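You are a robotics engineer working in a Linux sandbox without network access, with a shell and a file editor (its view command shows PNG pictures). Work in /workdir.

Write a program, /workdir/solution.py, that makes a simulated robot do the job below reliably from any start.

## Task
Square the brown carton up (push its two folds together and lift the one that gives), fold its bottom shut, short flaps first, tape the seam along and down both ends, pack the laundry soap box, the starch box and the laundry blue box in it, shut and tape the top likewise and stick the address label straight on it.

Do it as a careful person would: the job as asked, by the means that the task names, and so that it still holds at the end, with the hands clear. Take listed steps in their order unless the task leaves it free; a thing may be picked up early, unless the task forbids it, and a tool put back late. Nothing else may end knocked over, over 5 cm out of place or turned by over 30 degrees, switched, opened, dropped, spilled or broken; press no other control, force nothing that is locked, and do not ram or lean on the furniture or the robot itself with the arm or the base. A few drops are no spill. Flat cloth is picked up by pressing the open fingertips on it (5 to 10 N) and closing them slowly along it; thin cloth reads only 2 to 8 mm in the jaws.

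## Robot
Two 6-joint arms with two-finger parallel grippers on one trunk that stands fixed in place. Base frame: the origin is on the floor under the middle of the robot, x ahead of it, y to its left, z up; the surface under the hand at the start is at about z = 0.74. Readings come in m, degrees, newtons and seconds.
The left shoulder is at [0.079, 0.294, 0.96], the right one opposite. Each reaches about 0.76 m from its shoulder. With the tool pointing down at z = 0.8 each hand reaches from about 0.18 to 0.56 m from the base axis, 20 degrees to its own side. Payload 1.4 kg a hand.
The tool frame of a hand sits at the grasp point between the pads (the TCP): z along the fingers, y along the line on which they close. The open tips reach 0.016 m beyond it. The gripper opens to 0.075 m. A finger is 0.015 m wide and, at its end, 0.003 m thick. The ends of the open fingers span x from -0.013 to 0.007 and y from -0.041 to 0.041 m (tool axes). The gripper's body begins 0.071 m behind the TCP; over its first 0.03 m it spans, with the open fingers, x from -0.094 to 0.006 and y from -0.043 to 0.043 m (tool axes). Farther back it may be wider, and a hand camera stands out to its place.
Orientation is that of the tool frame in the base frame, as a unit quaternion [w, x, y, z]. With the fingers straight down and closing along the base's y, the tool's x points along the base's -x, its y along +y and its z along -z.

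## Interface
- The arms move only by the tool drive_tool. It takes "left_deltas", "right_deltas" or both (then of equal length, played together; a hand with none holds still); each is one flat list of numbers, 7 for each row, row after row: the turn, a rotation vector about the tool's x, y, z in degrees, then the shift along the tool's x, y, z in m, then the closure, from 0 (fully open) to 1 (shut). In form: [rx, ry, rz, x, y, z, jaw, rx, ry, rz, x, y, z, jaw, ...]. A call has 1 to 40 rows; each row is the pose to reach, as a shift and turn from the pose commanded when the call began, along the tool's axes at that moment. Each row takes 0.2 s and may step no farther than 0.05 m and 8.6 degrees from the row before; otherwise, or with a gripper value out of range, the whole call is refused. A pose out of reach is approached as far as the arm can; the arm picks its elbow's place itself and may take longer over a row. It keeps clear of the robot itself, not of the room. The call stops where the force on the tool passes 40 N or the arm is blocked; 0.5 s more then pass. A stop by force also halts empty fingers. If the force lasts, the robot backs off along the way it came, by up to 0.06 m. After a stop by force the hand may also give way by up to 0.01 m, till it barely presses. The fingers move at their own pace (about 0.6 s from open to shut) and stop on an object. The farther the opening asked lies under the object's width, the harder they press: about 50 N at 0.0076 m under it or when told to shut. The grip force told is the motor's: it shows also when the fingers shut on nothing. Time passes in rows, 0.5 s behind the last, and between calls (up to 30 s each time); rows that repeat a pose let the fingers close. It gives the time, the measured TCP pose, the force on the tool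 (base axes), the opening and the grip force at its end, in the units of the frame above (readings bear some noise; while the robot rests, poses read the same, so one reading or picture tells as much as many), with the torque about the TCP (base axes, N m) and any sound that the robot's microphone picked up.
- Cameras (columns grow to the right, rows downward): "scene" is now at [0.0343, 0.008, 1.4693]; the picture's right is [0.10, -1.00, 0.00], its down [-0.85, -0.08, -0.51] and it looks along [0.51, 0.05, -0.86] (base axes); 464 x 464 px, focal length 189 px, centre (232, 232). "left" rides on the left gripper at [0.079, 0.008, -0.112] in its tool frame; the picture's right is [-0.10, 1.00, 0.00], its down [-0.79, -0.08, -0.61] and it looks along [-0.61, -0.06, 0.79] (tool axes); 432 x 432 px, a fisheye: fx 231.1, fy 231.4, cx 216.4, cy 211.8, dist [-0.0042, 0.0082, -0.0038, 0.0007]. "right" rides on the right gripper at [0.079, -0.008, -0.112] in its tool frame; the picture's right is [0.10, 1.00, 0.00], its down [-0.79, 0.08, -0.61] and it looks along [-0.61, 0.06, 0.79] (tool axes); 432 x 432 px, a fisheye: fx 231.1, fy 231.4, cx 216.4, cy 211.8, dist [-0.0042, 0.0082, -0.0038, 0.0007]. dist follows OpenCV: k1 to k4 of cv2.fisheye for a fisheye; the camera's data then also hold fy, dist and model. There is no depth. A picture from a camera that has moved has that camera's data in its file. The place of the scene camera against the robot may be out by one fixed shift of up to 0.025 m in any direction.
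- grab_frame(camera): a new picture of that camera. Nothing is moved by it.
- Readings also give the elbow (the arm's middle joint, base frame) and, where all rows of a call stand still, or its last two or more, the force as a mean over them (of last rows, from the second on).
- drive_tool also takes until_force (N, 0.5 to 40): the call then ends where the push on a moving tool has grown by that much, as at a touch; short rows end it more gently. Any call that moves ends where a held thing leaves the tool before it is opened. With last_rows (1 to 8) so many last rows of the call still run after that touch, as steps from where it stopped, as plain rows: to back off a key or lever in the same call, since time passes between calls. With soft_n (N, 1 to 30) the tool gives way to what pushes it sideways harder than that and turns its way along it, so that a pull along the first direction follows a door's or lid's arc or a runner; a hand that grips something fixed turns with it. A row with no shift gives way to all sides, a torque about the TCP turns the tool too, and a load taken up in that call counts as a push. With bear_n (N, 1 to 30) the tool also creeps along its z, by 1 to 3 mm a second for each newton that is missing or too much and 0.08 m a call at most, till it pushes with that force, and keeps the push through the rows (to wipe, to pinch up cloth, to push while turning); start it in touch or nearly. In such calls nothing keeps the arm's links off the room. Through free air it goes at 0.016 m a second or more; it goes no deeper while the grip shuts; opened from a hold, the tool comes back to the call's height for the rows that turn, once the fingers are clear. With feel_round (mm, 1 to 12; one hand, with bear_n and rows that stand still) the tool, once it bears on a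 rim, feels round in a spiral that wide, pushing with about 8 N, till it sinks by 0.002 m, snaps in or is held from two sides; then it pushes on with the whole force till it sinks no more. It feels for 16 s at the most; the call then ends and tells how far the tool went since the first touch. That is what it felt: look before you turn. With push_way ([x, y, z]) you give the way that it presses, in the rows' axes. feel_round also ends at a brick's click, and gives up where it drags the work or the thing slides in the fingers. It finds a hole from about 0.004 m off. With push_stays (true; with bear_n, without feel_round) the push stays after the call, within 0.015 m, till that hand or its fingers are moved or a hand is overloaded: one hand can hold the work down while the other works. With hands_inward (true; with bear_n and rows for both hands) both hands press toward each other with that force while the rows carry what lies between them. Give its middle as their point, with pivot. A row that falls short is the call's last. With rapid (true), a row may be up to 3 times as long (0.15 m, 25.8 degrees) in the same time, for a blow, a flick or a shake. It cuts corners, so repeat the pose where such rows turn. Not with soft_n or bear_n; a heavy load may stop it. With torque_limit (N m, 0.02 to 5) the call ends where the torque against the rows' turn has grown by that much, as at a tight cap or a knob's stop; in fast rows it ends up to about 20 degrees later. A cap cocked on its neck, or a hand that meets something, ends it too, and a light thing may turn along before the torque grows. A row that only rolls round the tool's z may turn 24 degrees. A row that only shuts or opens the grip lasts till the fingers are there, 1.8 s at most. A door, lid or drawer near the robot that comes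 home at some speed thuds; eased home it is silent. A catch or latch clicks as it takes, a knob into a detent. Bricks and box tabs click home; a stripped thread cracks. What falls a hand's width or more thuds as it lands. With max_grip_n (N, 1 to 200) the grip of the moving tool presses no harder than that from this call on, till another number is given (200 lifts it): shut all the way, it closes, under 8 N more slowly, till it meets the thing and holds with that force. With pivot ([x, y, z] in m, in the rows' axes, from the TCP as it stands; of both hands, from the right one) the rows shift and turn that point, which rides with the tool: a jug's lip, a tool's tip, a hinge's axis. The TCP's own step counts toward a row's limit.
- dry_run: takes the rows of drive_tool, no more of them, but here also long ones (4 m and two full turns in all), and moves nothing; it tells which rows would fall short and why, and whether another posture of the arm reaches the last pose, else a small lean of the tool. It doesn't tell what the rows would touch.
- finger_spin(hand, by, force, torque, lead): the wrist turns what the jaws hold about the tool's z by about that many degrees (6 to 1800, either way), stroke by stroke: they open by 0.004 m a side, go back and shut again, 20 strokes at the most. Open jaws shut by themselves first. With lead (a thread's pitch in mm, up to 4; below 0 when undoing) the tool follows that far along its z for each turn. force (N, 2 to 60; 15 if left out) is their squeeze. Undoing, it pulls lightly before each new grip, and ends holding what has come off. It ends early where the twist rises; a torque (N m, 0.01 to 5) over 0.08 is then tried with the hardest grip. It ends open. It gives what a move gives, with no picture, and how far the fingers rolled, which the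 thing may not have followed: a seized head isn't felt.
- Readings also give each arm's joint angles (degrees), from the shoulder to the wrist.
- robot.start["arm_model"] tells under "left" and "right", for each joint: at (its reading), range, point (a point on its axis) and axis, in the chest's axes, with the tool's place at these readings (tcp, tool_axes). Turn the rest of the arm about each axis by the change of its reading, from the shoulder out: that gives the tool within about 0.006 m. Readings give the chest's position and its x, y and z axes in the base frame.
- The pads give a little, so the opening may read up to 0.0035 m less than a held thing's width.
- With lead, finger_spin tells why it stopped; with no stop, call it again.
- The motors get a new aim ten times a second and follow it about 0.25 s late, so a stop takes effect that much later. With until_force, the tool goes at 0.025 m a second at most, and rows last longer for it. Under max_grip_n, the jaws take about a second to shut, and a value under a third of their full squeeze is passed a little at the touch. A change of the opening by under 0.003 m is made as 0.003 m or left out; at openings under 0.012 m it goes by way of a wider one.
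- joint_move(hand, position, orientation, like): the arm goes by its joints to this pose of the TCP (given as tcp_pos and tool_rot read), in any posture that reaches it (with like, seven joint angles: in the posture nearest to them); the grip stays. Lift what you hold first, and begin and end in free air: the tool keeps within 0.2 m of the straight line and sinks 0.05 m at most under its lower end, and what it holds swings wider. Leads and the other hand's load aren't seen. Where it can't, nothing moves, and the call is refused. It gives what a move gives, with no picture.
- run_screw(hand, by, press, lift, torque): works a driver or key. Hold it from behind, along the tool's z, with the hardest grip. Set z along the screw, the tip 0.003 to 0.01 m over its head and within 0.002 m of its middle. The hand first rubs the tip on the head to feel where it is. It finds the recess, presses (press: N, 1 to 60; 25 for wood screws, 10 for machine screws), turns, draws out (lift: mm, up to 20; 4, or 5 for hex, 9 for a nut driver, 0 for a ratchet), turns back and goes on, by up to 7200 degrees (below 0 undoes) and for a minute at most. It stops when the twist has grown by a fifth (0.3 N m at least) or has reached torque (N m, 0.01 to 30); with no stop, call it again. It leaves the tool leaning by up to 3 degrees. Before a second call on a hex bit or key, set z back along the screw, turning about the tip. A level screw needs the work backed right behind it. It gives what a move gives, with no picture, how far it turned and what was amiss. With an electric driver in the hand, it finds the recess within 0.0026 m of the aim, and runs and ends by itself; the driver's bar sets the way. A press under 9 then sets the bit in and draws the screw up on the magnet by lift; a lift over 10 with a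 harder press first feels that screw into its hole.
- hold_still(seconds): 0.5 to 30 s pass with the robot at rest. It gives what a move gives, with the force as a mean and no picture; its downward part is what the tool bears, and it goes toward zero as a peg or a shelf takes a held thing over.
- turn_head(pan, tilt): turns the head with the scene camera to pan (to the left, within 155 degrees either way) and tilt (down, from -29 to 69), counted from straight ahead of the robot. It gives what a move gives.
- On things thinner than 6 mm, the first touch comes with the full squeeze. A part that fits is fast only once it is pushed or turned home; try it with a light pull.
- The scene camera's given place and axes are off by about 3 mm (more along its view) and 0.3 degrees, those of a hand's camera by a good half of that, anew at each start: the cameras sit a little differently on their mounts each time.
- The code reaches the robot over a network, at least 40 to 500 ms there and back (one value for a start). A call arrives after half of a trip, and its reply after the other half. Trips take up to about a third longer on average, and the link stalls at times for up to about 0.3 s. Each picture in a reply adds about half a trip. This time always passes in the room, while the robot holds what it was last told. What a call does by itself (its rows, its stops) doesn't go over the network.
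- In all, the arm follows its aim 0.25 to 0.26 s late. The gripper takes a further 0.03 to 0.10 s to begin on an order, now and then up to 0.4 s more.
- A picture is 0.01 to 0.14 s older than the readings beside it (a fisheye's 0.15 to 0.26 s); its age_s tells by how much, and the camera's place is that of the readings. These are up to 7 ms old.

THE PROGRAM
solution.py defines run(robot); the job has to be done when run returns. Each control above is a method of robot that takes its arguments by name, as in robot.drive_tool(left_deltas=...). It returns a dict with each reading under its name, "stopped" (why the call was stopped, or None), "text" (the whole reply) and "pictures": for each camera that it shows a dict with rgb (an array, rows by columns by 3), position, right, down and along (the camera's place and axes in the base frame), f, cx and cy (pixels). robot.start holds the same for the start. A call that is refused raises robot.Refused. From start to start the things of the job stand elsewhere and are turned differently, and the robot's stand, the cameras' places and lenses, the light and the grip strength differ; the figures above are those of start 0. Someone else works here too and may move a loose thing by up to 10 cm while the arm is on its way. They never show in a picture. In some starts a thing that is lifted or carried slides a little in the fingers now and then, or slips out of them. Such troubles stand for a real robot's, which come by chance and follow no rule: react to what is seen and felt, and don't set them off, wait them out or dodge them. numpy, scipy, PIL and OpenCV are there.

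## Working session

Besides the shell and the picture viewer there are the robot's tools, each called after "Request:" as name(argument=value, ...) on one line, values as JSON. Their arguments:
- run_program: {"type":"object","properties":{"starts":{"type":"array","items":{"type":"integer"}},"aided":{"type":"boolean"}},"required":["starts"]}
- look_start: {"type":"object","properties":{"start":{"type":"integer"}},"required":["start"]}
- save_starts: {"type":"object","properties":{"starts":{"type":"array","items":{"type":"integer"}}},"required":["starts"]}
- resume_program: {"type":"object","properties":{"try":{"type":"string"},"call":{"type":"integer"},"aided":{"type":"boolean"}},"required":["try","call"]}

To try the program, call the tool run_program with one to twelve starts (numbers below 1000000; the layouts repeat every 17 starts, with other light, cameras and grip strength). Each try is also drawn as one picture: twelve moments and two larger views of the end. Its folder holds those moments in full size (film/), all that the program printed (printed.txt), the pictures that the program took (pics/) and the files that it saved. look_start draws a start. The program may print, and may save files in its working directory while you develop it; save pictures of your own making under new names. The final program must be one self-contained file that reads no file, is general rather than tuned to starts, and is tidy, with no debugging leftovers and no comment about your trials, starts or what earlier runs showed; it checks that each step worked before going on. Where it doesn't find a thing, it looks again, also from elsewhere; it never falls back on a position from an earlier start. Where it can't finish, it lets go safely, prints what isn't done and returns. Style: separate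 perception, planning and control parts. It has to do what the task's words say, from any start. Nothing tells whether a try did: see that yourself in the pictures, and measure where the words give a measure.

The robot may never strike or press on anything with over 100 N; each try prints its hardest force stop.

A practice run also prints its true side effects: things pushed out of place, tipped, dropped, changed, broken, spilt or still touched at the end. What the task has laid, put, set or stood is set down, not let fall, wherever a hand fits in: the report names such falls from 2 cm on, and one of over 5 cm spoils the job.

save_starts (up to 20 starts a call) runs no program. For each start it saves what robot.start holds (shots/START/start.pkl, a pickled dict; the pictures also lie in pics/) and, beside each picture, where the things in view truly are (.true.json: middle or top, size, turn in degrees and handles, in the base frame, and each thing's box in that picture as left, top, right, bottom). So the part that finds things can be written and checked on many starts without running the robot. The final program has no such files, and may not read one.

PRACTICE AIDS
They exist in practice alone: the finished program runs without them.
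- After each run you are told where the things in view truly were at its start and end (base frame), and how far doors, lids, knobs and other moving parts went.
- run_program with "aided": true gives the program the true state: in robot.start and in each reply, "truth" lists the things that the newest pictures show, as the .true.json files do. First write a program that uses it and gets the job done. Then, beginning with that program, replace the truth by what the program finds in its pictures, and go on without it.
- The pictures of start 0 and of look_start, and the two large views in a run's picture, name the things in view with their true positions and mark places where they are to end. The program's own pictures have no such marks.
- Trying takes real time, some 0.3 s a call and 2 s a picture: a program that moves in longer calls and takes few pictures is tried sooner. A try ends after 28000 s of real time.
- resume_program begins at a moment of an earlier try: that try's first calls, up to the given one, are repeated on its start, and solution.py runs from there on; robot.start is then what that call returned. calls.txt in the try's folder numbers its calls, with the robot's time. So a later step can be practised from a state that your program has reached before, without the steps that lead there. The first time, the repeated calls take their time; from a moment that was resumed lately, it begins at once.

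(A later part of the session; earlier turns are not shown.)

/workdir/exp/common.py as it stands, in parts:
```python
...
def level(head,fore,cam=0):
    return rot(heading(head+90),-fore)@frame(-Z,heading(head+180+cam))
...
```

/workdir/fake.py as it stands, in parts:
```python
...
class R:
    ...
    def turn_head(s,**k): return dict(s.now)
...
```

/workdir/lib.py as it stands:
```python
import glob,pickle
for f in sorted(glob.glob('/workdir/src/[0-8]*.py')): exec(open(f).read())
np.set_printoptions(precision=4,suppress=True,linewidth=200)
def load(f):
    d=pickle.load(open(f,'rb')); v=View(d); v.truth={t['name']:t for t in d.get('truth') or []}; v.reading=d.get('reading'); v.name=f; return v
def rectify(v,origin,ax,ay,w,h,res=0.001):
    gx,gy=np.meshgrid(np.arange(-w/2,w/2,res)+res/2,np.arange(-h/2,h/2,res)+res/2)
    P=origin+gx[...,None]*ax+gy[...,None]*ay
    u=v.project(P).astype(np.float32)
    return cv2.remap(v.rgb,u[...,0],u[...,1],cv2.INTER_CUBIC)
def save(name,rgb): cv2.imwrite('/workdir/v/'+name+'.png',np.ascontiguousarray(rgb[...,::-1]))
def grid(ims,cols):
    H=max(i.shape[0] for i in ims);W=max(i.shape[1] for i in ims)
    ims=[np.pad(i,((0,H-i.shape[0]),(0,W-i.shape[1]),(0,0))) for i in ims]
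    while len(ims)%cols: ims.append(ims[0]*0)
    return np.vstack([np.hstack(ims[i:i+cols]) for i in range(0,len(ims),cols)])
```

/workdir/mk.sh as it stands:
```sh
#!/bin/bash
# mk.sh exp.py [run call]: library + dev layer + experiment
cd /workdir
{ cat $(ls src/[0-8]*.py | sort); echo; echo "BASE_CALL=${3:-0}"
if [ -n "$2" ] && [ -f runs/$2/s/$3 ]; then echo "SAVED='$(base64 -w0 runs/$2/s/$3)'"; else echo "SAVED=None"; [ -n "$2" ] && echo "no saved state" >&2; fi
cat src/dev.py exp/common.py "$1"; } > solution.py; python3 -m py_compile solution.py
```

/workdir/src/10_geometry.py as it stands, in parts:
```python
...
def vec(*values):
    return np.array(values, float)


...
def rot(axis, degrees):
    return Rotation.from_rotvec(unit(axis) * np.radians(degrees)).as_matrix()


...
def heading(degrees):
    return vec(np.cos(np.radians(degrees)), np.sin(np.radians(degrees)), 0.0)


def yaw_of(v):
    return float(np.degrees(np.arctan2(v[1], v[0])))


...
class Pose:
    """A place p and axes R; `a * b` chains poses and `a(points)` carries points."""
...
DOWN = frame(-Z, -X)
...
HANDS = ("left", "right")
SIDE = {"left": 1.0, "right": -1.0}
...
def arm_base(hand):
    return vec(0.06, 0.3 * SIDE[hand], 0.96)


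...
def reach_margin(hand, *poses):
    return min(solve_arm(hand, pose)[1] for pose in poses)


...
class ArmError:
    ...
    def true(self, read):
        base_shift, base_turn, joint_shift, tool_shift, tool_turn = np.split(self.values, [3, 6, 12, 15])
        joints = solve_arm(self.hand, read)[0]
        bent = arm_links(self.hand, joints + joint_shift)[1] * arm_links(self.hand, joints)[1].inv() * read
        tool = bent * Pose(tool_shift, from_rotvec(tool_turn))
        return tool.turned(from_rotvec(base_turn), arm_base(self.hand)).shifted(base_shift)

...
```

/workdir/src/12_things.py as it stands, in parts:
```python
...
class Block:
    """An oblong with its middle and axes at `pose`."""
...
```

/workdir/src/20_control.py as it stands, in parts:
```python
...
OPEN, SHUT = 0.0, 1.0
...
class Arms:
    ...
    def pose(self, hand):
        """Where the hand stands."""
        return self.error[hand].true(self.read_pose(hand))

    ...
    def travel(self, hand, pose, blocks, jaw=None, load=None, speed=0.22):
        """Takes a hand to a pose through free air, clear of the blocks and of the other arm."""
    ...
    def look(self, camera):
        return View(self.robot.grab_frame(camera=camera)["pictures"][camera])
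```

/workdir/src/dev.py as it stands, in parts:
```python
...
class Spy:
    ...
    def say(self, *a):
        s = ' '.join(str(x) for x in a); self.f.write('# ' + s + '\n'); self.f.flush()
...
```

View /workdir/start0/pics/000_scene.png

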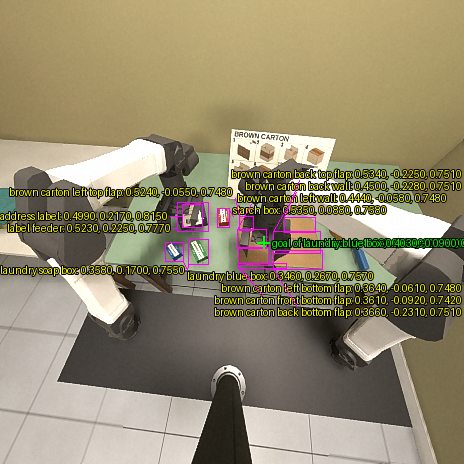

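```bash
cd /workdir; for r in 006_start0 006_start9 006_start12 002_start12 056_start0; do echo $r $(stat -c %y runs/$r/log.txt | cut -c12-19) $(ls -tr --time-style=+%T -l runs/$r/k | sed -n '2p;$p' | awk '{print $6}') $(tail -n1 runs/$r/calls.txt | cut -c1-80); done; ls runs/*/k/*.pkl | wc -l; ls runs/*/k/*left.pkl | wc -l; ls runs/*/k/*right.pkl | wc -l; cat exp/e7.py; cat mont.py; cat off.py; ls runs/0{06,08,09,10,24,34,39,43,45,46,52,56,57,58}_start0/k/*.png | sed 's/runs.//; s/_start0.k//; s/.png//' | tr '\n' ' '
```

```text
006_start0 21:23:29 21:19:52 21:23:29 149 162.4 s grab_frame
006_start9 21:23:08 21:19:51 21:23:08 149 137.2 s grab_frame
006_start12 21:23:20 21:19:53 21:23:20 149 153.8 s grab_frame
002_start12 22 17.9 s dry_run
056_start0 00:17:52 00:16:57 00:17:52 281 405.2 s grab_frame
491
123
183
def run(robot):
    S=Spy(robot); A=Arms(S)
    A.look('left'); A.look('right')
    L=A.aim['left'].shifted(-0.005*Y); R=A.aim['right']
    for h in (0.003,0.005,0.007,0.009):
        A.follow({'left':[L,L,L],'right':[R.shifted(-0.012*Y),R.shifted(-0.012*Y+h*Z),R.shifted(h*Z)]},speed=0.04)
        S.say('h',h); A.look('right')
        for F,up in ((6,0.002),(12,0.008),(20,0.012),(27,0.012),(34,0.012)):
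            d=unit(vec(0,0.34,-up))
            A.follow({'left':[pressing('left',L.shifted(-0.0001*F*Y),-F*d-2*Z)],'right':[pressing('right',R.shifted((h+up)*Z+0.0001*F*Y),F*d)]},speed=0.04,spin=10)
            S.say(F,S.fine(),S.truth['brown carton back wall']['centre'])
            if S.truth['brown carton left wall']['now']>4: A.look('scene'); return
        A.look('right')
        A.follow({'left':[L],'right':[R.shifted(h*Z)]},speed=0.08)
import sys,cv2,numpy as np,os
# mont.py out cols scale files...
out,cols,s=sys.argv[1],int(sys.argv[2]),float(sys.argv[3]); ims=[]
for f in sys.argv[4:]:
    crop=None
    if '@' in f: f,c=f.split('@'); crop=list(map(int,c.split(',')))
    im=cv2.imread(f)
    if crop: im=im[crop[1]:crop[3],crop[0]:crop[2]]
    im=cv2.resize(im,None,fx=s,fy=s,interpolation=cv2.INTER_CUBIC if s>=1 else cv2.INTER_AREA)
    cv2.putText(im,os.path.basename(f)[:-4],(4,14),0,0.45,(0,255,255),1); ims.append(im)
H=max(i.shape[0] for i in ims);W=max(i.shape[1] for i in ims)
ims=[np.pad(i,((0,H-i.shape[0]),(0,W-i.shape[1]),(0,0))) for i in ims]
while len(ims)%cols: ims.append(ims[0]*0)
cv2.imwrite(out,np.vstack([np.hstack(ims[i:i+cols]) for i in range(0,len(ims),cols)]))
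from lib import *
import sys,base64,io,zlib
BASE_CALL=0;SAVED=None
exec(open('/workdir/src/dev.py').read()); exec(open('/workdir/exp/common.py').read())
class FS: pass
def state(f):
    v=load(f); S=FS(); S.truth=v.truth; return S,carton_from(v.truth)
006/003_scene 006/006_left 006/009_left 006/012_left 006/015_left 006/018_left 006/021_left 006/024_left 006/027_left 006/030_left 006/033_left 006/036_left 006/039_left 006/042_left 006/045_left 006/048_left 006/051_left 006/054_left 006/057_left 006/060_left 006/063_left 006/066_left 006/069_left 006/073_right 006/076_right 006/079_right 006/082_right 006/085_right 006/088_right 006/091_right 006/094_right 006/097_right 006/100_right 006/103_right 006/106_right 006/109_right 006/112_right 006/115_right 006/118_right 006/121_right 006/124_right 006/128_right 006/131_right 006/134_right 006/137_right 006/141_scene 006/144_scene 006/147_scene 006/150_scene 008/001_left 008/002_right 008/007_right 008/013_right 008/019_right 008/025_right 009/001_left 009/002_right 009/004_right 009/010_right 009/013_right 009/018_scene 010/023_left 010/024_right 010/033_scene 010/034_right 010/037_scene 010/038_right 010/041_scene 010/042_right 010/045_scene 024/050_scene 024/055_scene 024/057_scene 024/059_scene 024/061_scene 024/064_scene 024/069_scene 024/077_scene 034/060_scene 034/063_scene 034/065_scene 034/067_scene 034/071_scene 034/077_scene 039/072_scene 039/080_scene 039/088_scene 043/123_scene 043/136_scene 043/139_right 043/145_right 045/137_scene 045/149_scene 045/163_scene 045/167_left 045/171_scene 046/172_scene 046/174_right 046/180_right 052/212_left 052/213_scene 052/215_right 052/217_right 052/219_right 052/221_right 052/222_left 052/223_scene 052/225_right 052/227_right 052/228_left 052/229_scene 056/260_right 056/262_right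 056/264_right 056/266_scene 056/272_right 056/275_right 056/279_left 056/281_scene 057/284_left 057/287_left 057/290_left 057/293_left 058/285_left 058/288_left 058/290_left 058/292_scene 058/294_scene 058/296_scene 058/298_scene 058/299_left 058/302_right stat: cannot statx 'runs/002_start12/log.txt': No such file or directory
ls: cannot access 'runs/002_start12/k': No such file or directory
```

```bash
cd /workdir; python3 mont.py v/a.png 4 1 runs/010_start0/k/023_left.png runs/010_start0/k/024_right.png runs/010_start0/k/042_right.png runs/045_start0/k/167_left.png runs/046_start0/k/174_right.png runs/046_start0/k/180_right.png runs/052_start0/k/212_left.png runs/052_start0/k/221_right.png runs/056_start0/k/279_left.png runs/058_start0/k/285_left.png runs/058_start0/k/299_left.png runs/056_start0/k/281_scene.png@16,16,448,448
```

```text
(no output)
```

View /workdir/v/a.png

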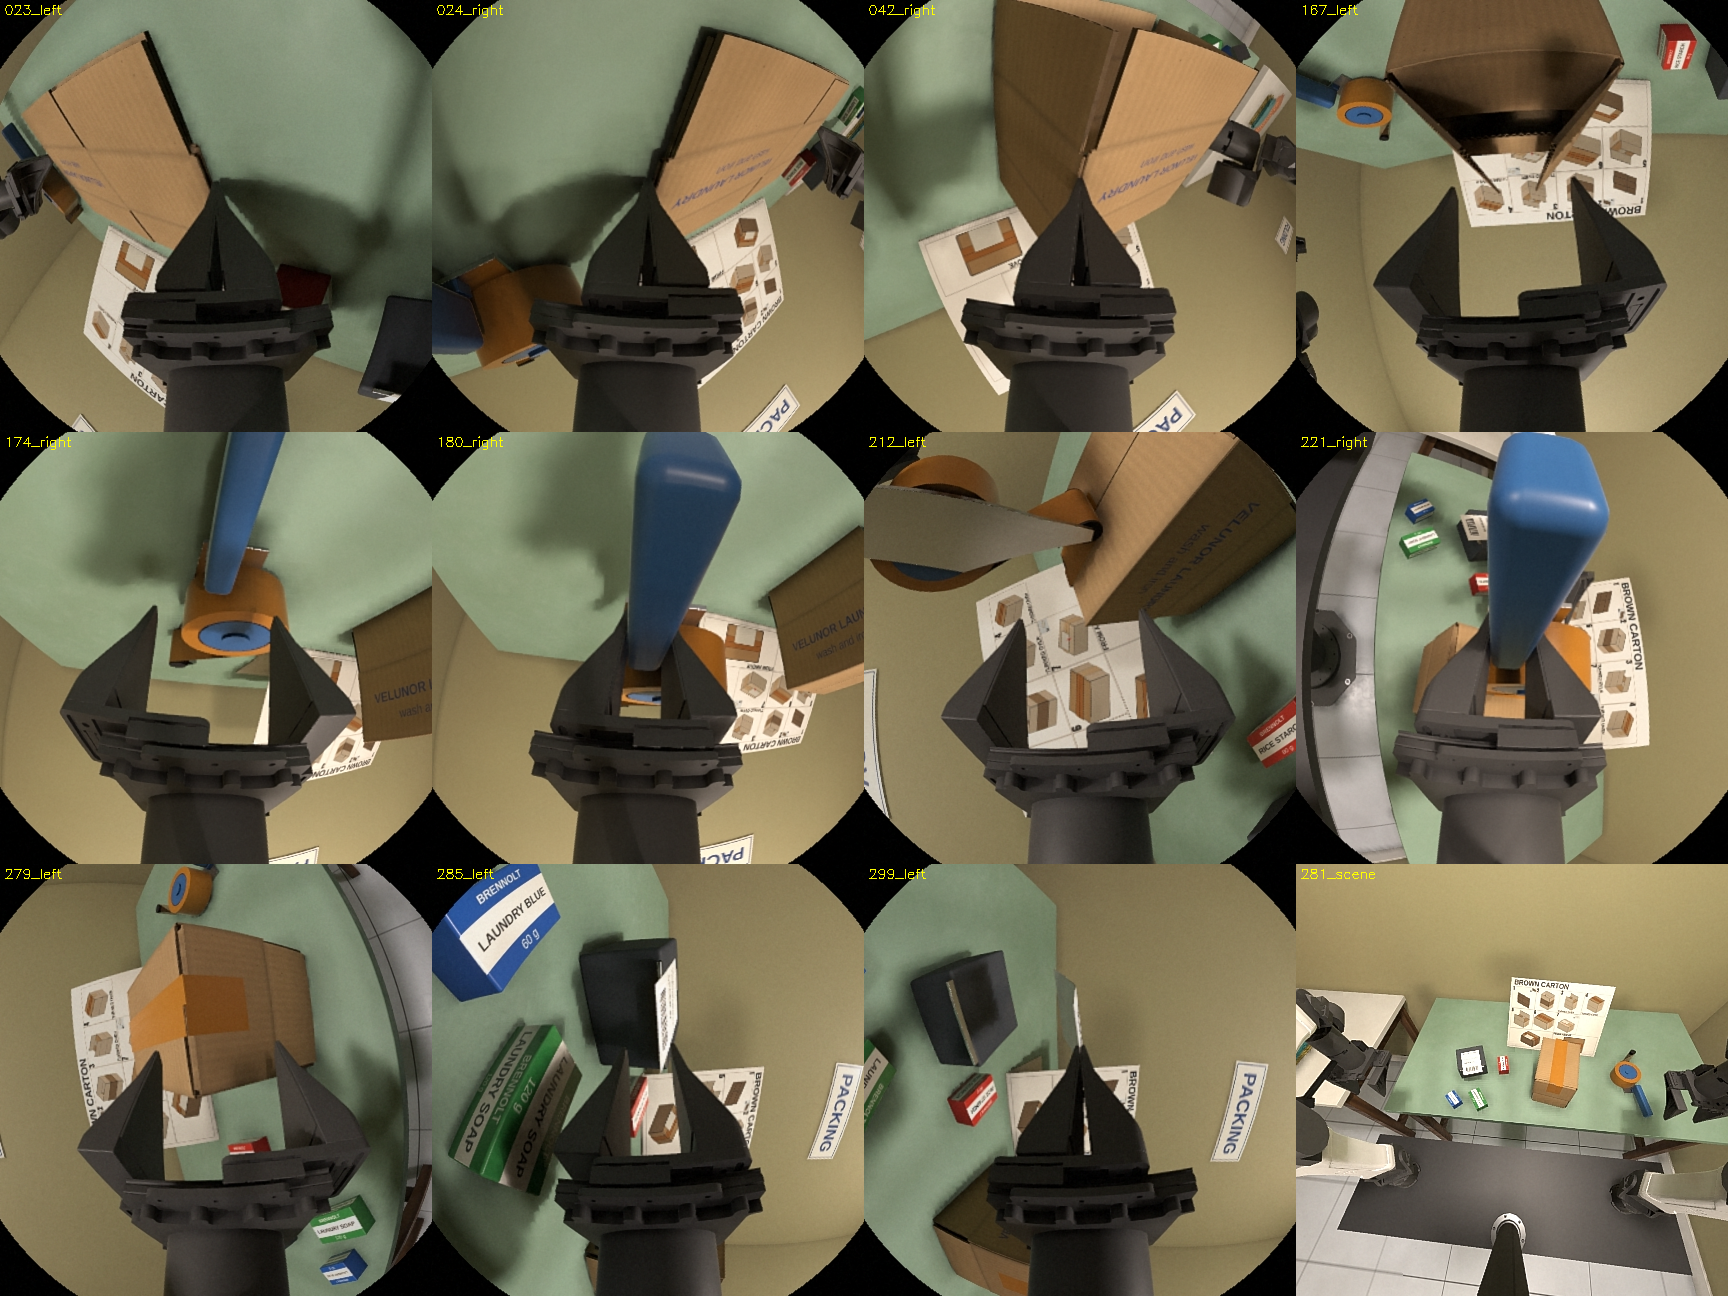

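```bash
cd /workdir; cat lib.py; cat fake.py | head -50; python3 - <<'E'
import json,glob
t=json.load(open('shots/0/pics/000_scene.true.json'))
print(type(t)); 
for x in (t if isinstance(t,list) else t['things']):
    if 'flap' in x['name'] and 'left top' not in x['name']: continue
    print({k:v for k,v in x.items() if k not in('box',)})
E
ls shots/0 shots/0/pics
```

```text
import glob,pickle
for f in sorted(glob.glob('/workdir/src/[0-8]*.py')): exec(open(f).read())
np.set_printoptions(precision=4,suppress=True,linewidth=200)
def load(f):
    d=pickle.load(open(f,'rb')); v=View(d); v.truth={t['name']:t for t in d.get('truth') or []}; v.reading=d.get('reading'); v.name=f; return v
def rectify(v,origin,ax,ay,w,h,res=0.001):
    gx,gy=np.meshgrid(np.arange(-w/2,w/2,res)+res/2,np.arange(-h/2,h/2,res)+res/2)
    P=origin+gx[...,None]*ax+gy[...,None]*ay
    u=v.project(P).astype(np.float32)
    return cv2.remap(v.rgb,u[...,0],u[...,1],cv2.INTER_CUBIC)
def save(name,rgb): cv2.imwrite('/workdir/v/'+name+'.png',np.ascontiguousarray(rgb[...,::-1]))
def grid(ims,cols):
    H=max(i.shape[0] for i in ims);W=max(i.shape[1] for i in ims)
    ims=[np.pad(i,((0,H-i.shape[0]),(0,W-i.shape[1]),(0,0))) for i in ims]
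    while len(ims)%cols: ims.append(ims[0]*0)
    return np.vstack([np.hstack(ims[i:i+cols]) for i in range(0,len(ims),cols)])
"""kinematic dry run of solution.py: fake.py RUN CALL"""
import sys,glob,pickle,os,runpy,traceback,numpy as np
run,call=sys.argv[1],int(sys.argv[2])
fs=[f for f in sorted(glob.glob(f'/workdir/runs/{run}/k/*.pkl')) if int(os.path.basename(f)[:3])<=call]
pic=pickle.load(open(fs[-1],'rb')); truth={}
for f in fs:
    for t in pickle.load(open(f,'rb')).get('truth') or []: truth[t['name']]=t
os.makedirs('/tmp/fake',exist_ok=True); os.chdir('/tmp/fake')
G=runpy.run_path('/workdir/solution.py'); Pose=G['Pose']
class R:
    class Refused(Exception): pass
    def __init__(s):
        s.start=dict(pic['reading'],truth=list(truth.values()),pictures={},text='',stopped=None); s.now=dict(s.start); s.n=0
        s.aim={h:Pose.from_quaternion(s.now[h+'_tcp_pos'],s.now[h+'_tool_rot']) for h in G['HANDS']}
    def drive_tool(s,**k):
        s.n+=1
        for h in G['HANDS']:
            if h+'_deltas' in k:
                rows=np.reshape(k[h+'_deltas'],(-1,7)); P=[s.aim[h]*Pose(r[3:6],G['from_rotvec'](r[:3])) for r in rows]
                m=G['reach_margin'](h,*P)
                if m<3: print('  call',s.n,h,'margin',round(m,1),G['solve_arm'](h,min(P,key=lambda p:G['reach_margin'](h,p)))[0].round())
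                for a,b in zip([s.aim[h]]+P,P):
                    d=a.gap(b)
                    if d[0]>0.05 or d[1]>8.6: print('  call',s.n,'row too long',d)
                s.aim[h]=P[-1]; s.now[h+'_tcp_pos']=list(P[-1].p); s.now[h+'_tool_rot']=P[-1].quaternion(); s.now[h+'_opening']=max(0.075*(1-rows[-1,6]),0.003)
        return dict(s.now)
    def hold_still(s,**k): return dict(s.now)
    def turn_head(s,**k): return dict(s.now)
    def grab_frame(s,camera): return dict(s.now,pictures={camera:pic})
try: G['run'](R())
except Exception: print(''.join(traceback.format_exc().splitlines(True)[-7:])[:900])
if len(sys.argv)>3: os.system("grep '^#' log.txt | cut -c1-200")
<class 'dict'>
{'name': 'brown carton', 'centre': [0.445, -0.088, 0.742], 'size': [0.2, 0.096, 0.004], 'yaw': -88.0, 'tilt': 0, 'foot_top_z': [0.74, 0.743]}
{'name': 'laundry soap box', 'centre': [0.358, 0.17, 0.755], 'size': [0.085, 0.048, 0.03], 'yaw': -145.0, 'tilt': 0, 'foot_top_z': [0.74, 0.77]}
{'name': 'brown carton inside', 'top': [0.403, -0.09, 0.813], 'size': [0.188, 0.128], 'yaw': -88.0}
{'name': 'starch box', 'centre': [0.535, 0.088, 0.758], 'size': [0.075, 0.046, 0.036], 'yaw': -168.0, 'tilt': 0, 'foot_top_z': [0.74, 0.776]}
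{'name': 'laundry blue box', 'centre': [0.346, 0.267, 0.757], 'size': [0.06, 0.042, 0.034], 'yaw': 44.0, 'tilt': 0, 'foot_top_z': [0.74, 0.774]}
{'name': 'address label', 'centre': [0.499, 0.217, 0.815], 'size': [0.076, 0.114, 0.0], 'yaw': -71.0, 'tilt': 0, 'foot_top_z': [0.814, 0.816]}
{'name': 'label feeder', 'centre': [0.523, 0.225, 0.777], 'size': [0.12, 0.118, 0.075], 'yaw': -71.0, 'tilt': 0, 'foot_top_z': [0.74, 0.815]}
{'name': 'brown carton left wall', 'centre': [0.444, -0.058, 0.748], 'moves': 'turns', 'axis': [-1.0, -0.04, 0.0], 'pivot': [0.446, -0.128, 0.749], 'now': 2.0, 'shut_open': [90.0, 0.0]}
{'name': 'brown carton back wall', 'centre': [0.45, -0.228, 0.751], 'moves': 'turns', 'axis': [-1.0, -0.04, 0.0], 'pivot': [0.454, -0.328, 0.749], 'now': 178.0, 'shut_open': [90.0, 0.0]}
{'name': 'brown carton left top flap', 'centre': [0.524, -0.055, 0.748], 'handles': [[0.551, -0.054, 0.748]], 'moves': 'turns', 'axis': [-0.04, 1.0, -0.03], 'pivot': [0.488, -0.057, 0.748], 'now': 0.0, 'shut_open': [90.0, 0.0]}
shots/0:
pics
start.pkl

shots/0/pics:
000_left.json
000_left.png
000_left.true.json
000_right.json
000_right.png
000_right.true.json
000_scene.json
000_scene.png
000_scene.true.json
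```

```bash
cd /workdir; cat lay.py | head -30; python3 - <<'E'
import json,glob,numpy as np
for s in range(17):
    T={}
    for c in ('scene','left','right'):
        for x in json.load(open(f'shots/{s}/pics/000_{c}.true.json'))['things']: T[x['name']]=x
    o=f'{s:2d}'
    for n,k in (('brown carton','C'),('laundry soap box','so'),('starch box','st'),('laundry blue box','bl'),('label feeder','F'),('blue tape gun','G')):
        t=T.get(n)
        o+=f" {k} {t['centre'][0]:.2f},{t['centre'][1]:.2f},{t['yaw']:.0f}" if t else f' {k} -'
    for n in T:
        if 'leaflet' in n or 'table' in n: o+=' L '+str(T[n].get('centre'))+str(T[n].get('yaw'))
    print(o)
    if s==0:
        for n in T:
            if 'leaflet' in n or 'gun' in n: print(T[n])
    S={n:tuple(t['size']) for n,t in T.items() if 'size' in t}
    if s==0: S0=S
    d={n:v for n,v in S.items() if n in S0 and v!=S0[n]}
    if d: print('   sizes',d)
    if 'address label' in T and 'label feeder' in T:
        a,b=T['address label'],T['label feeder']; y=np.radians(b['yaw']); d=np.subtract(a['centre'],b['centre'])
        print('     label rel',round(d[0]*np.cos(y)+d[1]*np.sin(y),3),round(-d[0]*np.sin(y)+d[1]*np.cos(y),3),a['yaw']-b['yaw'], end=''); print('  lw',T.get('brown carton left wall',{}).get('now'),T.get('brown carton left wall',{}).get('axis'))
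E
```

```text
from lib import *
import json
def things(s):
    T={}
    for f in glob.glob(f'shots/{s}/pics/*.true.json'):
        for t in json.load(open(f))['things']: T[t['name']]=t
    return T
if __name__=='__main__':
    ims=[]
    for s in range(17):
        v=View(pickle.load(open(f'shots/{s}/start.pkl','rb'))['pictures']['scene'])
        im=rectify(v,vec(0.5,-0.1,0.74),-Y,-X,1.2,0.72,0.003).copy()
        px=lambda p:(int((0.5-p[1])/0.003),int((0.86-p[0])/0.003))
        T=things(s)
        for n,t in T.items():
            if 'size' not in t or 'centre' not in t: continue
            c=vec(*t['centre']); R=rot(Z,t['yaw']); a,b=t['size'][0]/2,t['size'][1]/2; lo=-a
            if n=='brown carton': a,lo,b=0.24,-0.1,0.119
            P=[c+R@vec(x,y,0) for x,y in ((lo,-b),(a,-b),(a,b),(lo,b))]
            cv2.polylines(im,[np.array([px(p) for p in P])],True,(255,0,0) if 'carton' in n else (255,255,0),1)
        cv2.drawMarker(im,px((0.4,-0.15)),(0,0,255),0,10); cv2.putText(im,str(s),(4,16),0,0.6,(255,255,255),2); ims.append(im)
    save('a',grid(ims,4))
 0 C 0.45,-0.09,-88 so 0.36,0.17,-145 st 0.54,0.09,-168 bl 0.35,0.27,44 F 0.52,0.23,-71 G -
     label rel -0.0 -0.025 0.0  lw 2.0 [-1.0, -0.04, 0.0]
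 1 C - so 0.37,0.26,-2 st 0.35,-0.03,8 bl 0.43,0.17,-160 F 0.59,0.14,-57 G 0.49,-0.45,5
     label rel 0.001 -0.027 0.0  lw 2.0 [-0.85, 0.53, 0.0]
 2 C 0.45,-0.29,-93 so 0.45,0.15,131 st 0.40,-0.06,-54 bl 0.67,0.05,52 F 0.57,-0.09,-78 G -
     label rel -0.0 -0.025 0.0  lw 2.0 [-1.0, 0.05, 0.0]
 3 C 0.38,-0.17,-62 so 0.41,0.11,-2 st 0.37,0.26,86 bl 0.30,0.14,-147 F 0.60,0.13,-66 G 0.44,-0.50,5
     label rel 0.001 -0.025 0.0  lw 2.0 [-0.88, -0.48, 0.0]
 4 C 0.47,-0.19,-85 so 0.39,0.26,-7 st 0.48,0.06,106 bl 0.48,-0.03,16 F - G -
 5 C 0.43,-0.10,-56 so 0.34,0.11,-89 st 0.49,0.15,89 bl 0.41,0.13,-81 F 0.62,0.08,-90 G -
     label rel -0.0 -0.026 0.0  lw 2.0 [-0.83, -0.55, 0.0]
 6 C - so 0.31,-0.01,-36 st 0.46,0.06,-74 bl 0.33,0.20,34 F 0.59,0.07,-90 G 0.44,-0.55,5
     label rel -0.0 -0.026 0.0  lw 2.0 [-0.82, 0.57, 0.0]
 7 C 0.40,-0.12,-75 so 0.34,0.07,33 st 0.45,0.08,113 bl 0.38,0.21,-156 F 0.58,0.07,-119 G 0.44,-0.50,5
     label rel -0.001 -0.026 0.0  lw 2.0 [-0.97, -0.26, 0.0]
 8 C 0.44,-0.17,-70 so 0.41,0.01,-26 st 0.35,0.12,15 bl 0.47,0.20,-88 F 0.62,0.06,-120 G 0.49,-0.50,5
     label rel 0.0 -0.026 0.0  lw 2.0 [-0.94, -0.34, 0.0]
 9 C 0.39,-0.05,-104 so 0.35,0.20,-71 st 0.32,0.38,-30 bl 0.47,0.11,-4 F - G 0.39,-0.40,5 L [0.682, -0.115, 0.873]-95.0
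10 C 0.33,0.02,-66 so 0.25,0.21,-147 st 0.36,0.22,-14 bl 0.28,0.36,-176 F 0.50,0.24,-53 G -
     label rel 0.0 -0.026 0.0  lw 2.0 [-0.91, -0.41, 0.0]
11 C - so 0.47,0.23,20 st 0.39,0.10,167 bl 0.36,0.20,-122 F 0.66,0.17,-95 G -
     label rel 0.0 -0.026 0.0  lw 2.0 [-0.77, 0.64, 0.0]
12 C 0.47,-0.18,-90 so 0.33,0.03,-90 st 0.35,0.20,81 bl 0.47,0.21,-158 F 0.61,0.06,-90 G 0.49,-0.55,5
     label rel -0.0 -0.026 0.0  lw 2.0 [-1.0, 0.0, 0.0]
13 C 0.49,-0.14,-77 so 0.45,0.07,2 st 0.37,0.19,167 bl 0.50,0.29,-77 F - G -
14 C 0.34,-0.16,-75 so 0.47,0.25,-4 st 0.33,0.06,55 bl 0.32,0.25,-122 F 0.53,0.07,-85 G 0.44,-0.50,5
     label rel -0.0 -0.026 0.0  lw 2.0 [-0.97, -0.26, 0.0]
15 C - so 0.43,-0.08,23 st 0.53,0.23,71 bl 0.41,0.12,-14 F 0.61,0.08,-99 G -
     label rel 0.0 -0.026 0.0  lw 2.0 [-0.82, 0.57, 0.0]
16 C 0.50,-0.20,-83 so 0.44,0.05,3 st 0.58,-0.02,142 bl 0.68,0.07,169 F - G -
```

```bash
cd /workdir; cat > exp/e46.py <<'E'
def main(S,A,K):
    base=[Block(Pose((0.6,0,0.7)),(0.9,2,0.28)),Block(Pose((0,0,1.0)),(0.1,0.1,1.2)),Block(Pose((0,0,0.7)),(0.33,0.8,0.32))]
    home=lambda h: A.travel(h,Pose((0.25,0.42*SIDE[h],1.0),DOWN),base,OPEN)
    for h in sorted(HANDS,key=lambda h:-SIDE[h]*A.pose(h).p[1]): home(h)
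    A.reading=S.turn_head(pan=-10,tilt=50); A.look('scene'); A.look('left'); A.look('right')
    T=dict(S.truth); B=base+[Block(Pose(t['centre'],rot(Z,t['yaw'])),t['size']) for n,t in T.items() if 'leaflet' in n]
    c=vec(*T['brown carton']['centre']); u=heading(T['brown carton']['yaw'])
    for h,targets in (('left',[c-0.05*u,T['laundry soap box']['centre'],T['address label']['centre']]),('right',[c+0.2*u,T['blue tape gun']['centre']])):
        for t in targets:
            t=vec(*t); az=yaw_of(t-arm_base(h))
            for f in (10,20,30,40,50):
                P=Pose(t+0.14*Z+0.02*heading(az),level(az,f))
                if reach_margin(h,P)>6:
                    try: A.travel(h,P,B,OPEN); A.look(h)
                    except StepFailed as e: S.say(e)
                    break
        A.look('scene'); home(h)
E
./mk.sh exp/e46.py
```

```text
(no output)
```

Request:
run_program(starts=[0,1,2,3,4,5,6,7,8,9,10,11], aided=true)

```text
start 0: the program ran to its end; ended at 26 s after 20 calls; force stops 0; side effects: none; picture: runs/060_start0/film.png
truly, at the start (base frame, m): brown carton middle [0.445, -0.088, 0.742], turned -88.0 degrees; laundry soap box middle [0.358, 0.17, 0.755], turned -145.0 degrees; brown carton inside top [0.403, -0.09, 0.813], turned -88.0 degrees; starch box middle [0.535, 0.088, 0.758], turned -168.0 degrees; laundry blue box middle [0.346, 0.267, 0.757], turned 44.0 degrees; address label middle [0.499, 0.217, 0.815], turned -71.0 degrees; brown carton left bottom flap middle [0.364, -0.061, 0.748], turned to 0.0 degrees (shut 90.0, open 0.0); label feeder middle [0.523, 0.225, 0.777], turned -71.0 degrees; brown carton front bottom flap middle [0.361, -0.092, 0.742], turned to 0.0 degrees (shut 90.0, open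 0.0); brown carton left wall middle [0.444, -0.058, 0.748], turned to 2.0 degrees (shut 90.0, open 0.0); brown carton back bottom flap middle [0.366, -0.231, 0.751], turned to 0.0 degrees (shut 90.0, open 0.0); brown carton back wall middle [0.45, -0.228, 0.751], turned to 178.0 degrees (shut 90.0, open 0.0); brown carton left top flap middle [0.524, -0.055, 0.748], turned to 0.0 degrees (shut 90.0, open 0.0); brown carton front top flap middle [0.529, -0.085, 0.742], turned to 0.0 degrees (shut 90.0, open 0.0); brown carton back top flap middle [0.534, -0.225, 0.751], turned to 0.0 degrees (shut 90.0, open 0.0)
truly, at the end (base frame, m): brown carton middle [0.445, -0.088, 0.742], turned -88.0 degrees; laundry soap box middle [0.358, 0.17, 0.755], turned -145.0 degrees; brown carton inside top [0.403, -0.09, 0.813], turned -88.0 degrees; starch box middle [0.535, 0.088, 0.758], turned -168.0 degrees; laundry blue box middle [0.346, 0.267, 0.757], turned 44.0 degrees; address label middle [0.499, 0.217, 0.815], turned -71.0 degrees; brown carton back bottom flap middle [0.366, -0.231, 0.751], turned to 0.0 degrees (shut 90.0, open 0.0); blue tape gun middle [0.489, -0.453, 0.769], turned 5.0 degrees; brown carton back wall middle [0.45, -0.228, 0.751], turned to 178.0 degrees (shut 90.0, open 0.0); label feeder middle [0.523, 0.225, 0.777], turned -71.0 degrees; brown carton back top flap middle [0.534, -0.225, 0.751], turned to 0.0 degrees (shut 90.0, open 0.0); brown carton front bottom flap middle [0.361, -0.092, 0.742], turned to 0.0 degrees (shut 90.0, open 0.0)
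truly, parts that move: brown carton left bottom flap turns from 90 (shut) to 0 (open) degrees: 0 at the start, 0 to 0 on the way, 0 at the end; brown carton front bottom flap turns from 90 (shut) to 0 (open) degrees: 0 at the start, 0 to 0 on the way, 0 at the end; brown carton left wall turns from 90 (shut) to 0 (open) degrees: 2 at the start, 2 to 2 on the way, 2 at the end; brown carton back bottom flap turns from 90 (shut) to 0 (open) degrees: 0 at the start, 0 to 0 on the way, 0 at the end; brown carton back wall turns from 90 (shut) to 0 (open) degrees: 178 at the start, 178 to 178 on the way, 178 at the end; brown carton left top flap turns from 90 (shut) to 0 (open) degrees: 0 at the start, 0 to 0 on the way, 0 at the end; brown carton front top flap turns from 90 (shut) to 0 (open) degrees: 0 at the start, 0 to 0 on the way, 0 at the end; brown carton back top flap turns from 90 (shut) to 0 (open) degrees: 0 at the start, 0 to 0 on the way, 0 at the end

start 1: the program crashed; ended at 8 s after 6 calls; force stops 0; side effects: none; picture: runs/060_start1/film.png
truly, at the start (base frame, m): laundry soap box middle [0.372, 0.26, 0.755], turned -2.0 degrees; brown carton inside top [0.504, -0.099, 0.813], turned -122.0 degrees; starch box middle [0.349, -0.026, 0.758], turned 8.0 degrees; laundry blue box middle [0.432, 0.166, 0.757], turned -160.0 degrees; address label middle [0.57, 0.127, 0.815], turned -57.0 degrees; brown carton back bottom flap middle [0.394, -0.195, 0.751], turned to 0.0 degrees (shut 90.0, open 0.0); brown carton back wall middle [0.465, -0.24, 0.751], turned to 178.0 degrees (shut 90.0, open 0.0); brown carton front bottom flap middle [0.469, -0.077, 0.742], turned to 0.0 degrees (shut 90.0, open 0.0); brown carton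 left bottom flap middle [0.488, -0.054, 0.748], turned to 0.0 degrees (shut 90.0, open 0.0); brown carton left wall middle [0.556, -0.096, 0.748], turned to 2.0 degrees (shut 90.0, open 0.0); label feeder middle [0.592, 0.142, 0.777], turned -57.0 degrees; brown carton back top flap middle [0.536, -0.285, 0.751], turned to 0.0 degrees (shut 90.0, open 0.0); brown carton left top flap middle [0.623, -0.139, 0.748], turned to 0.0 degrees (shut 90.0, open 0.0); blue tape gun middle [0.488, -0.453, 0.769], turned 5.0 degrees
truly, at the end (base frame, m): laundry soap box middle [0.372, 0.26, 0.755], turned -2.0 degrees; brown carton inside top [0.504, -0.099, 0.813], turned -122.0 degrees; starch box middle [0.349, -0.026, 0.758], turned 8.0 degrees; laundry blue box middle [0.432, 0.166, 0.757], turned -160.0 degrees; address label middle [0.57, 0.127, 0.815], turned -57.0 degrees; brown carton right bottom flap middle [0.381, -0.223, 0.744], turned to -0.0 degrees (shut 90.0, open 0.0); blue tape gun middle [0.488, -0.453, 0.769], turned 5.0 degrees; brown carton back bottom flap middle [0.394, -0.195, 0.751], turned to 0.0 degrees (shut 90.0, open 0.0); brown carton back wall middle [0.465, -0.24, 0.751], turned to 178.0 degrees (shut 90.0, open 0.0); brown carton back top flap middle [0.536, -0.285, 0.751], turned to 0.0 degrees (shut 90.0, open 0.0)
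truly, parts that move: brown carton back bottom flap turns from 90 (shut) to 0 (open) degrees: 0 at the start, 0 to 0 on the way, 0 at the end; brown carton back wall turns from 90 (shut) to 0 (open) degrees: 178 at the start, 178 to 178 on the way, 178 at the end; brown carton front bottom flap turns from 90 (shut) to 0 (open) degrees: 0 at the start, 0 to 0 on the way, 0 at the end; brown carton left bottom flap turns from 90 (shut) to 0 (open) degrees: 0 at the start, 0 to 0 on the way, 0 at the end; brown carton left wall turns from 90 (shut) to 0 (open) degrees: 2 at the start, 2 to 2 on the way, 2 at the end; brown carton back top flap turns from 90 (shut) to 0 (open) degrees: 0 at the start, 0 to 0 on the way, 0 at the end; brown carton left top flap turns from 90 (shut) to 0 (open) degrees: 0 at the start, 0 to 0 on the way, 0 at the end; brown carton right bottom flap turns from 90 (shut) to 0 (open) degrees: -0 at the start, -0 to -0 on the way, -0 at the end
Traceback (most recent call last):
  File "solution.py", line 579, in run
    try: main(S, A, S.keep)
         ~~~~^^^^^^^^^^^^^^
  File "solution.py", line 972, in main
    c=vec(*T['brown carton']['centre']); u=heading(T['brown carton']['yaw'])
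           ~^^^^^^^^^^^^^^^^
KeyError: 'brown carton'

start 2: the program ran to its end; ended at 24 s after 18 calls; force stops 0; side effects: none; picture: runs/060_start2/film.png
truly, at the start (base frame, m): brown carton middle [0.452, -0.293, 0.742], turned -93.0 degrees; laundry soap box middle [0.445, 0.152, 0.755], turned 131.0 degrees; brown carton inside top [0.41, -0.291, 0.813], turned -93.0 degrees; starch box middle [0.403, -0.06, 0.758], turned -54.0 degrees; laundry blue box middle [0.668, 0.046, 0.757], turned 52.0 degrees; address label middle [0.546, -0.096, 0.815], turned -78.0 degrees; brown carton left bottom flap middle [0.374, -0.259, 0.748], turned to 0.0 degrees (shut 90.0, open 0.0); brown carton front bottom flap middle [0.369, -0.289, 0.742], turned to 0.0 degrees (shut 90.0, open 0.0); brown carton left wall middle [0.454, -0.263, 0.748], turned to 2.0 degrees (shut 90.0, open 0.0); brown carton back bottom flap middle [0.362, -0.429, 0.751], turned to 0.0 degrees (shut 90.0, open 0.0); brown carton back wall middle [0.446, -0.433, 0.751], turned to 178.0 degrees (shut 90.0, open 0.0); brown carton left top flap middle [0.534, -0.267, 0.748], turned to 0.0 degrees (shut 90.0, open 0.0); brown carton front top flap middle [0.536, -0.297, 0.742], turned to 0.0 degrees (shut 90.0, open 0.0); brown carton back top flap middle [0.529, -0.437, 0.751], turned to 0.0 degrees (shut 90.0, open 0.0); label feeder middle [0.571, -0.091, 0.777], turned -78.0 degrees
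truly, at the end (base frame, m): brown carton middle [0.452, -0.293, 0.742], turned -93.0 degrees; laundry soap box middle [0.445, 0.152, 0.755], turned 131.0 degrees; brown carton inside top [0.41, -0.291, 0.813], turned -93.0 degrees; starch box middle [0.403, -0.06, 0.758], turned -54.0 degrees; laundry blue box middle [0.668, 0.046, 0.757], turned 52.0 degrees; address label middle [0.546, -0.096, 0.815], turned -78.0 degrees; brown carton back bottom flap middle [0.362, -0.429, 0.751], turned to 0.0 degrees (shut 90.0, open 0.0); brown carton front bottom flap middle [0.369, -0.289, 0.742], turned to 0.0 degrees (shut 90.0, open 0.0); brown carton back wall middle [0.446, -0.433, 0.751], turned to 178.0 degrees (shut 90.0, open 0.0); brown carton left bottom flap middle [0.374, -0.259, 0.748], turned to 0.0 degrees (shut 90.0, open 0.0); brown carton left wall middle [0.454, -0.263, 0.748], turned to 2.0 degrees (shut 90.0, open 0.0); brown carton back top flap middle [0.529, -0.437, 0.751], turned to 0.0 degrees (shut 90.0, open 0.0); brown carton front top flap middle [0.536, -0.297, 0.742], turned to 0.0 degrees (shut 90.0, open 0.0); brown carton left top flap middle [0.534, -0.267, 0.748], turned to 0.0 degrees (shut 90.0, open 0.0); blue tape gun middle [0.539, -0.653, 0.769], turned 5.0 degrees
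truly, parts that move: brown carton left bottom flap turns from 90 (shut) to 0 (open) degrees: 0 at the start, 0 to 0 on the way, 0 at the end; brown carton front bottom flap turns from 90 (shut) to 0 (open) degrees: 0 at the start, 0 to 0 on the way, 0 at the end; brown carton left wall turns from 90 (shut) to 0 (open) degrees: 2 at the start, 2 to 2 on the way, 2 at the end; brown carton back bottom flap turns from 90 (shut) to 0 (open) degrees: 0 at the start, 0 to 0 on the way, 0 at the end; brown carton back wall turns from 90 (shut) to 0 (open) degrees: 178 at the start, 178 to 178 on the way, 178 at the end; brown carton left top flap turns from 90 (shut) to 0 (open) degrees: 0 at the start, 0 to 0 on the way, 0 at the end; brown carton front top flap turns from 90 (shut) to 0 (open) degrees: 0 at the start, 0 to 0 on the way, 0 at the end; brown carton back top flap turns from 90 (shut) to 0 (open) degrees: 0 at the start, 0 to 0 on the way, 0 at the end

start 3: the program ran to its end; ended at 23 s after 20 calls; force stops 0; side effects: none; picture: runs/060_start3/film.png
truly, at the start (base frame, m): brown carton middle [0.382, -0.169, 0.742], turned -62.0 degrees; laundry soap box middle [0.408, 0.114, 0.755], turned -2.0 degrees; brown carton inside top [0.345, -0.189, 0.813], turned -62.0 degrees; starch box middle [0.368, 0.264, 0.758], turned 86.0 degrees; laundry blue box middle [0.298, 0.144, 0.757], turned -147.0 degrees; address label middle [0.58, 0.116, 0.815], turned -66.0 degrees; brown carton left bottom flap middle [0.297, -0.181, 0.748], turned to 0.0 degrees (shut 90.0, open 0.0); brown carton front bottom flap middle [0.308, -0.209, 0.742], turned to 0.0 degrees (shut 90.0, open 0.0); brown carton left wall middle [0.367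, -0.143, 0.748], turned to 2.0 degrees (shut 90.0, open 0.0); brown carton back bottom flap middle [0.374, -0.332, 0.751], turned to 0.0 degrees (shut 90.0, open 0.0); brown carton back wall middle [0.448, -0.293, 0.751], turned to 178.0 degrees (shut 90.0, open 0.0); brown carton left top flap middle [0.438, -0.105, 0.748], turned to 0.0 degrees (shut 90.0, open 0.0); brown carton front top flap middle [0.456, -0.13, 0.742], turned to 0.0 degrees (shut 90.0, open 0.0); brown carton back top flap middle [0.522, -0.253, 0.751], turned to 0.0 degrees (shut 90.0, open 0.0); label feeder middle [0.603, 0.127, 0.777], turned -66.0 degrees; blue tape gun middle [0.438, -0.503, 0.769], turned 5.0 degrees
truly, at the end (base frame, m): laundry soap box middle [0.408, 0.114, 0.755], turned -2.0 degrees; brown carton inside top [0.345, -0.189, 0.813], turned -62.0 degrees; starch box middle [0.368, 0.264, 0.758], turned 86.0 degrees; laundry blue box middle [0.298, 0.144, 0.757], turned -147.0 degrees; address label middle [0.58, 0.116, 0.815], turned -66.0 degrees; brown carton back bottom flap middle [0.374, -0.332, 0.751], turned to 0.0 degrees (shut 90.0, open 0.0); blue tape gun middle [0.438, -0.503, 0.769], turned 5.0 degrees; brown carton front bottom flap middle [0.308, -0.209, 0.742], turned to 0.0 degrees (shut 90.0, open 0.0); brown carton back wall middle [0.448, -0.293, 0.751], turned to 178.0 degrees (shut 90.0, open 0.0); brown carton left bottom flap middle [0.297, -0.181, 0.748], turned to 0.0 degrees (shut 90.0, open 0.0); brown carton left wall middle [0.367, -0.143, 0.748], turned to 2.0 degrees (shut 90.0, open 0.0); brown carton back top flap middle [0.522, -0.253, 0.751], turned to 0.0 degrees (shut 90.0, open 0.0); brown carton front top flap middle [0.456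, -0.13, 0.742], turned to 0.0 degrees (shut 90.0, open 0.0); brown carton left top flap middle [0.438, -0.105, 0.748], turned to 0.0 degrees (shut 90.0, open 0.0)
truly, parts that move: brown carton left bottom flap turns from 90 (shut) to 0 (open) degrees: 0 at the start, 0 to 0 on the way, 0 at the end; brown carton front bottom flap turns from 90 (shut) to 0 (open) degrees: 0 at the start, 0 to 0 on the way, 0 at the end; brown carton left wall turns from 90 (shut) to 0 (open) degrees: 2 at the start, 2 to 2 on the way, 2 at the end; brown carton back bottom flap turns from 90 (shut) to 0 (open) degrees: 0 at the start, 0 to 0 on the way, 0 at the end; brown carton back wall turns from 90 (shut) to 0 (open) degrees: 178 at the start, 178 to 178 on the way, 178 at the end; brown carton left top flap turns from 90 (shut) to 0 (open) degrees: 0 at the start, 0 to 0 on the way, 0 at the end; brown carton front top flap turns from 90 (shut) to 0 (open) degrees: 0 at the start, 0 to 0 on the way, 0 at the end; brown carton back top flap turns from 90 (shut) to 0 (open) degrees: 0 at the start, 0 to 0 on the way, 0 at the end

start 4: the program ran to its end; ended at 22 s after 20 calls; force stops 0; side effects: none; picture: runs/060_start4/film.png
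truly, at the start (base frame, m): brown carton middle [0.47, -0.187, 0.742], turned -85.0 degrees; laundry soap box middle [0.387, 0.256, 0.755], turned -7.0 degrees; brown carton inside top [0.428, -0.191, 0.813], turned -85.0 degrees; starch box middle [0.484, 0.056, 0.758], turned 106.0 degrees; laundry blue box middle [0.477, -0.032, 0.757], turned 16.0 degrees; address label middle [0.588, 0.15, 0.815], turned -97.0 degrees; brown carton left bottom flap middle [0.388, -0.165, 0.748], turned to 0.0 degrees (shut 90.0, open 0.0); brown carton front bottom flap middle [0.387, -0.195, 0.742], turned to 0.0 degrees (shut 90.0, open 0.0); brown carton left wall middle [0.467, -0.157, 0.748], turned to 2.0 degrees (shut 90.0, open 0.0); brown carton back bottom flap middle [0.4, -0.334, 0.751], turned to 0.0 degrees (shut 90.0, open 0.0); brown carton left top flap middle [0.547, -0.149, 0.748], turned to 0.0 degrees (shut 90.0, open 0.0); brown carton back wall middle [0.484, -0.326, 0.751], turned to 178.0 degrees (shut 90.0, open 0.0); brown carton front top flap middle [0.554, -0.179, 0.742], turned to 0.0 degrees (shut 90.0, open 0.0); brown carton back top flap middle [0.567, -0.318, 0.751], turned to 0.0 degrees (shut 90.0, open 0.0)
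truly, at the end (base frame, m): brown carton middle [0.47, -0.187, 0.742], turned -85.0 degrees; laundry soap box middle [0.387, 0.256, 0.755], turned -7.0 degrees; brown carton inside top [0.428, -0.191, 0.813], turned -85.0 degrees; starch box middle [0.484, 0.056, 0.758], turned 106.0 degrees; laundry blue box middle [0.477, -0.032, 0.757], turned 16.0 degrees; address label middle [0.588, 0.15, 0.815], turned -97.0 degrees; brown carton back bottom flap middle [0.4, -0.334, 0.751], turned to 0.0 degrees (shut 90.0, open 0.0); brown carton back wall middle [0.484, -0.326, 0.751], turned to 178.0 degrees (shut 90.0, open 0.0); blue tape gun middle [0.488, -0.503, 0.769], turned 5.0 degrees; brown carton front bottom flap middle [0.387, -0.195, 0.742], turned to 0.0 degrees (shut 90.0, open 0.0); brown carton left bottom flap middle [0.388, -0.165, 0.748], turned to 0.0 degrees (shut 90.0, open 0.0); brown carton back top flap middle [0.567, -0.318, 0.751], turned to 0.0 degrees (shut 90.0, open 0.0); brown carton left wall middle [0.467, -0.157, 0.748], turned to 2.0 degrees (shut 90.0, open 0.0)
truly, parts that move: brown carton left bottom flap turns from 90 (shut) to 0 (open) degrees: 0 at the start, 0 to 0 on the way, 0 at the end; brown carton front bottom flap turns from 90 (shut) to 0 (open) degrees: 0 at the start, 0 to 0 on the way, 0 at the end; brown carton left wall turns from 90 (shut) to 0 (open) degrees: 2 at the start, 2 to 2 on the way, 2 at the end; brown carton back bottom flap turns from 90 (shut) to 0 (open) degrees: 0 at the start, 0 to 0 on the way, 0 at the end; brown carton left top flap turns from 90 (shut) to 0 (open) degrees: 0 at the start, 0 to 0 on the way, 0 at the end; brown carton back wall turns from 90 (shut) to 0 (open) degrees: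 178 at the start, 178 to 178 on the way, 178 at the end; brown carton front top flap turns from 90 (shut) to 0 (open) degrees: 0 at the start, 0 to 0 on the way, 0 at the end; brown carton back top flap turns from 90 (shut) to 0 (open) degrees: 0 at the start, 0 to 0 on the way, 0 at the end

start 5: the program ran to its end; ended at 26 s after 20 calls; force stops 0; side effects: none; picture: runs/060_start5/film.png
truly, at the start (base frame, m): brown carton middle [0.431, -0.103, 0.742], turned -56.0 degrees; laundry soap box middle [0.341, 0.11, 0.755], turned -89.0 degrees; brown carton inside top [0.396, -0.127, 0.813], turned -56.0 degrees; starch box middle [0.489, 0.152, 0.758], turned 89.0 degrees; laundry blue box middle [0.408, 0.132, 0.757], turned -81.0 degrees; address label middle [0.597, 0.08, 0.815], turned -90.0 degrees; brown carton left bottom flap middle [0.347, -0.123, 0.748], turned to 0.0 degrees (shut 90.0, open 0.0); brown carton front bottom flap middle [0.361, -0.15, 0.742], turned to 0.0 degrees (shut 90.0, open 0.0); brown carton left wall middle [0.414, -0.078, 0.748], turned to 2.0 degrees (shut 90.0, open 0.0); brown carton back bottom flap middle [0.438, -0.266, 0.751], turned to 0.0 degrees (shut 90.0, open 0.0); brown carton left top flap middle [0.481, -0.034, 0.748], turned to 0.0 degrees (shut 90.0, open 0.0); brown carton front top flap middle [0.5, -0.057, 0.742], turned to 0.0 degrees (shut 90.0, open 0.0); brown carton back wall middle [0.508, -0.22, 0.751], turned to 178.0 degrees (shut 90.0, open 0.0); brown carton back top flap middle [0.578, -0.173, 0.751], turned to 0.0 degrees (shut 90.0, open 0.0); label feeder middle [0.623, 0.08, 0.777], turned -90.0 degrees
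truly, at the end (base frame, m): laundry soap box middle [0.341, 0.11, 0.755], turned -89.0 degrees; brown carton inside top [0.396, -0.127, 0.813], turned -56.0 degrees; starch box middle [0.489, 0.152, 0.758], turned 89.0 degrees; laundry blue box middle [0.408, 0.132, 0.757], turned -81.0 degrees; address label middle [0.597, 0.08, 0.815], turned -90.0 degrees; brown carton back bottom flap middle [0.438, -0.266, 0.751], turned to 0.0 degrees (shut 90.0, open 0.0); blue tape gun middle [0.488, -0.503, 0.769], turned 5.0 degrees; brown carton front bottom flap middle [0.361, -0.15, 0.742], turned to 0.0 degrees (shut 90.0, open 0.0); brown carton left bottom flap middle [0.347, -0.123, 0.748], turned to 0.0 degrees (shut 90.0, open 0.0); brown carton back wall middle [0.508, -0.22, 0.751], turned to 178.0 degrees (shut 90.0, open 0.0); brown carton left wall middle [0.414, -0.078, 0.748], turned to 2.0 degrees (shut 90.0, open 0.0)
truly, parts that move: brown carton left bottom flap turns from 90 (shut) to 0 (open) degrees: 0 at the start, 0 to 0 on the way, 0 at the end; brown carton front bottom flap turns from 90 (shut) to 0 (open) degrees: 0 at the start, 0 to 0 on the way, 0 at the end; brown carton left wall turns from 90 (shut) to 0 (open) degrees: 2 at the start, 2 to 2 on the way, 2 at the end; brown carton back bottom flap turns from 90 (shut) to 0 (open) degrees: 0 at the start, 0 to 0 on the way, 0 at the end; brown carton left top flap turns from 90 (shut) to 0 (open) degrees: 0 at the start, 0 to 0 on the way, 0 at the end; brown carton front top flap turns from 90 (shut) to 0 (open) degrees: 0 at the start, 0 to 0 on the way, 0 at the end; brown carton back wall turns from 90 (shut) to 0 (open) degrees: 178 at the start, 178 to 178 on the way, 178 at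 the end; brown carton back top flap turns from 90 (shut) to 0 (open) degrees: 0 at the start, 0 to 0 on the way, 0 at the end

start 6: the program crashed; ended at 7 s after 6 calls; force stops 0; side effects: none; picture: runs/060_start6/film.png
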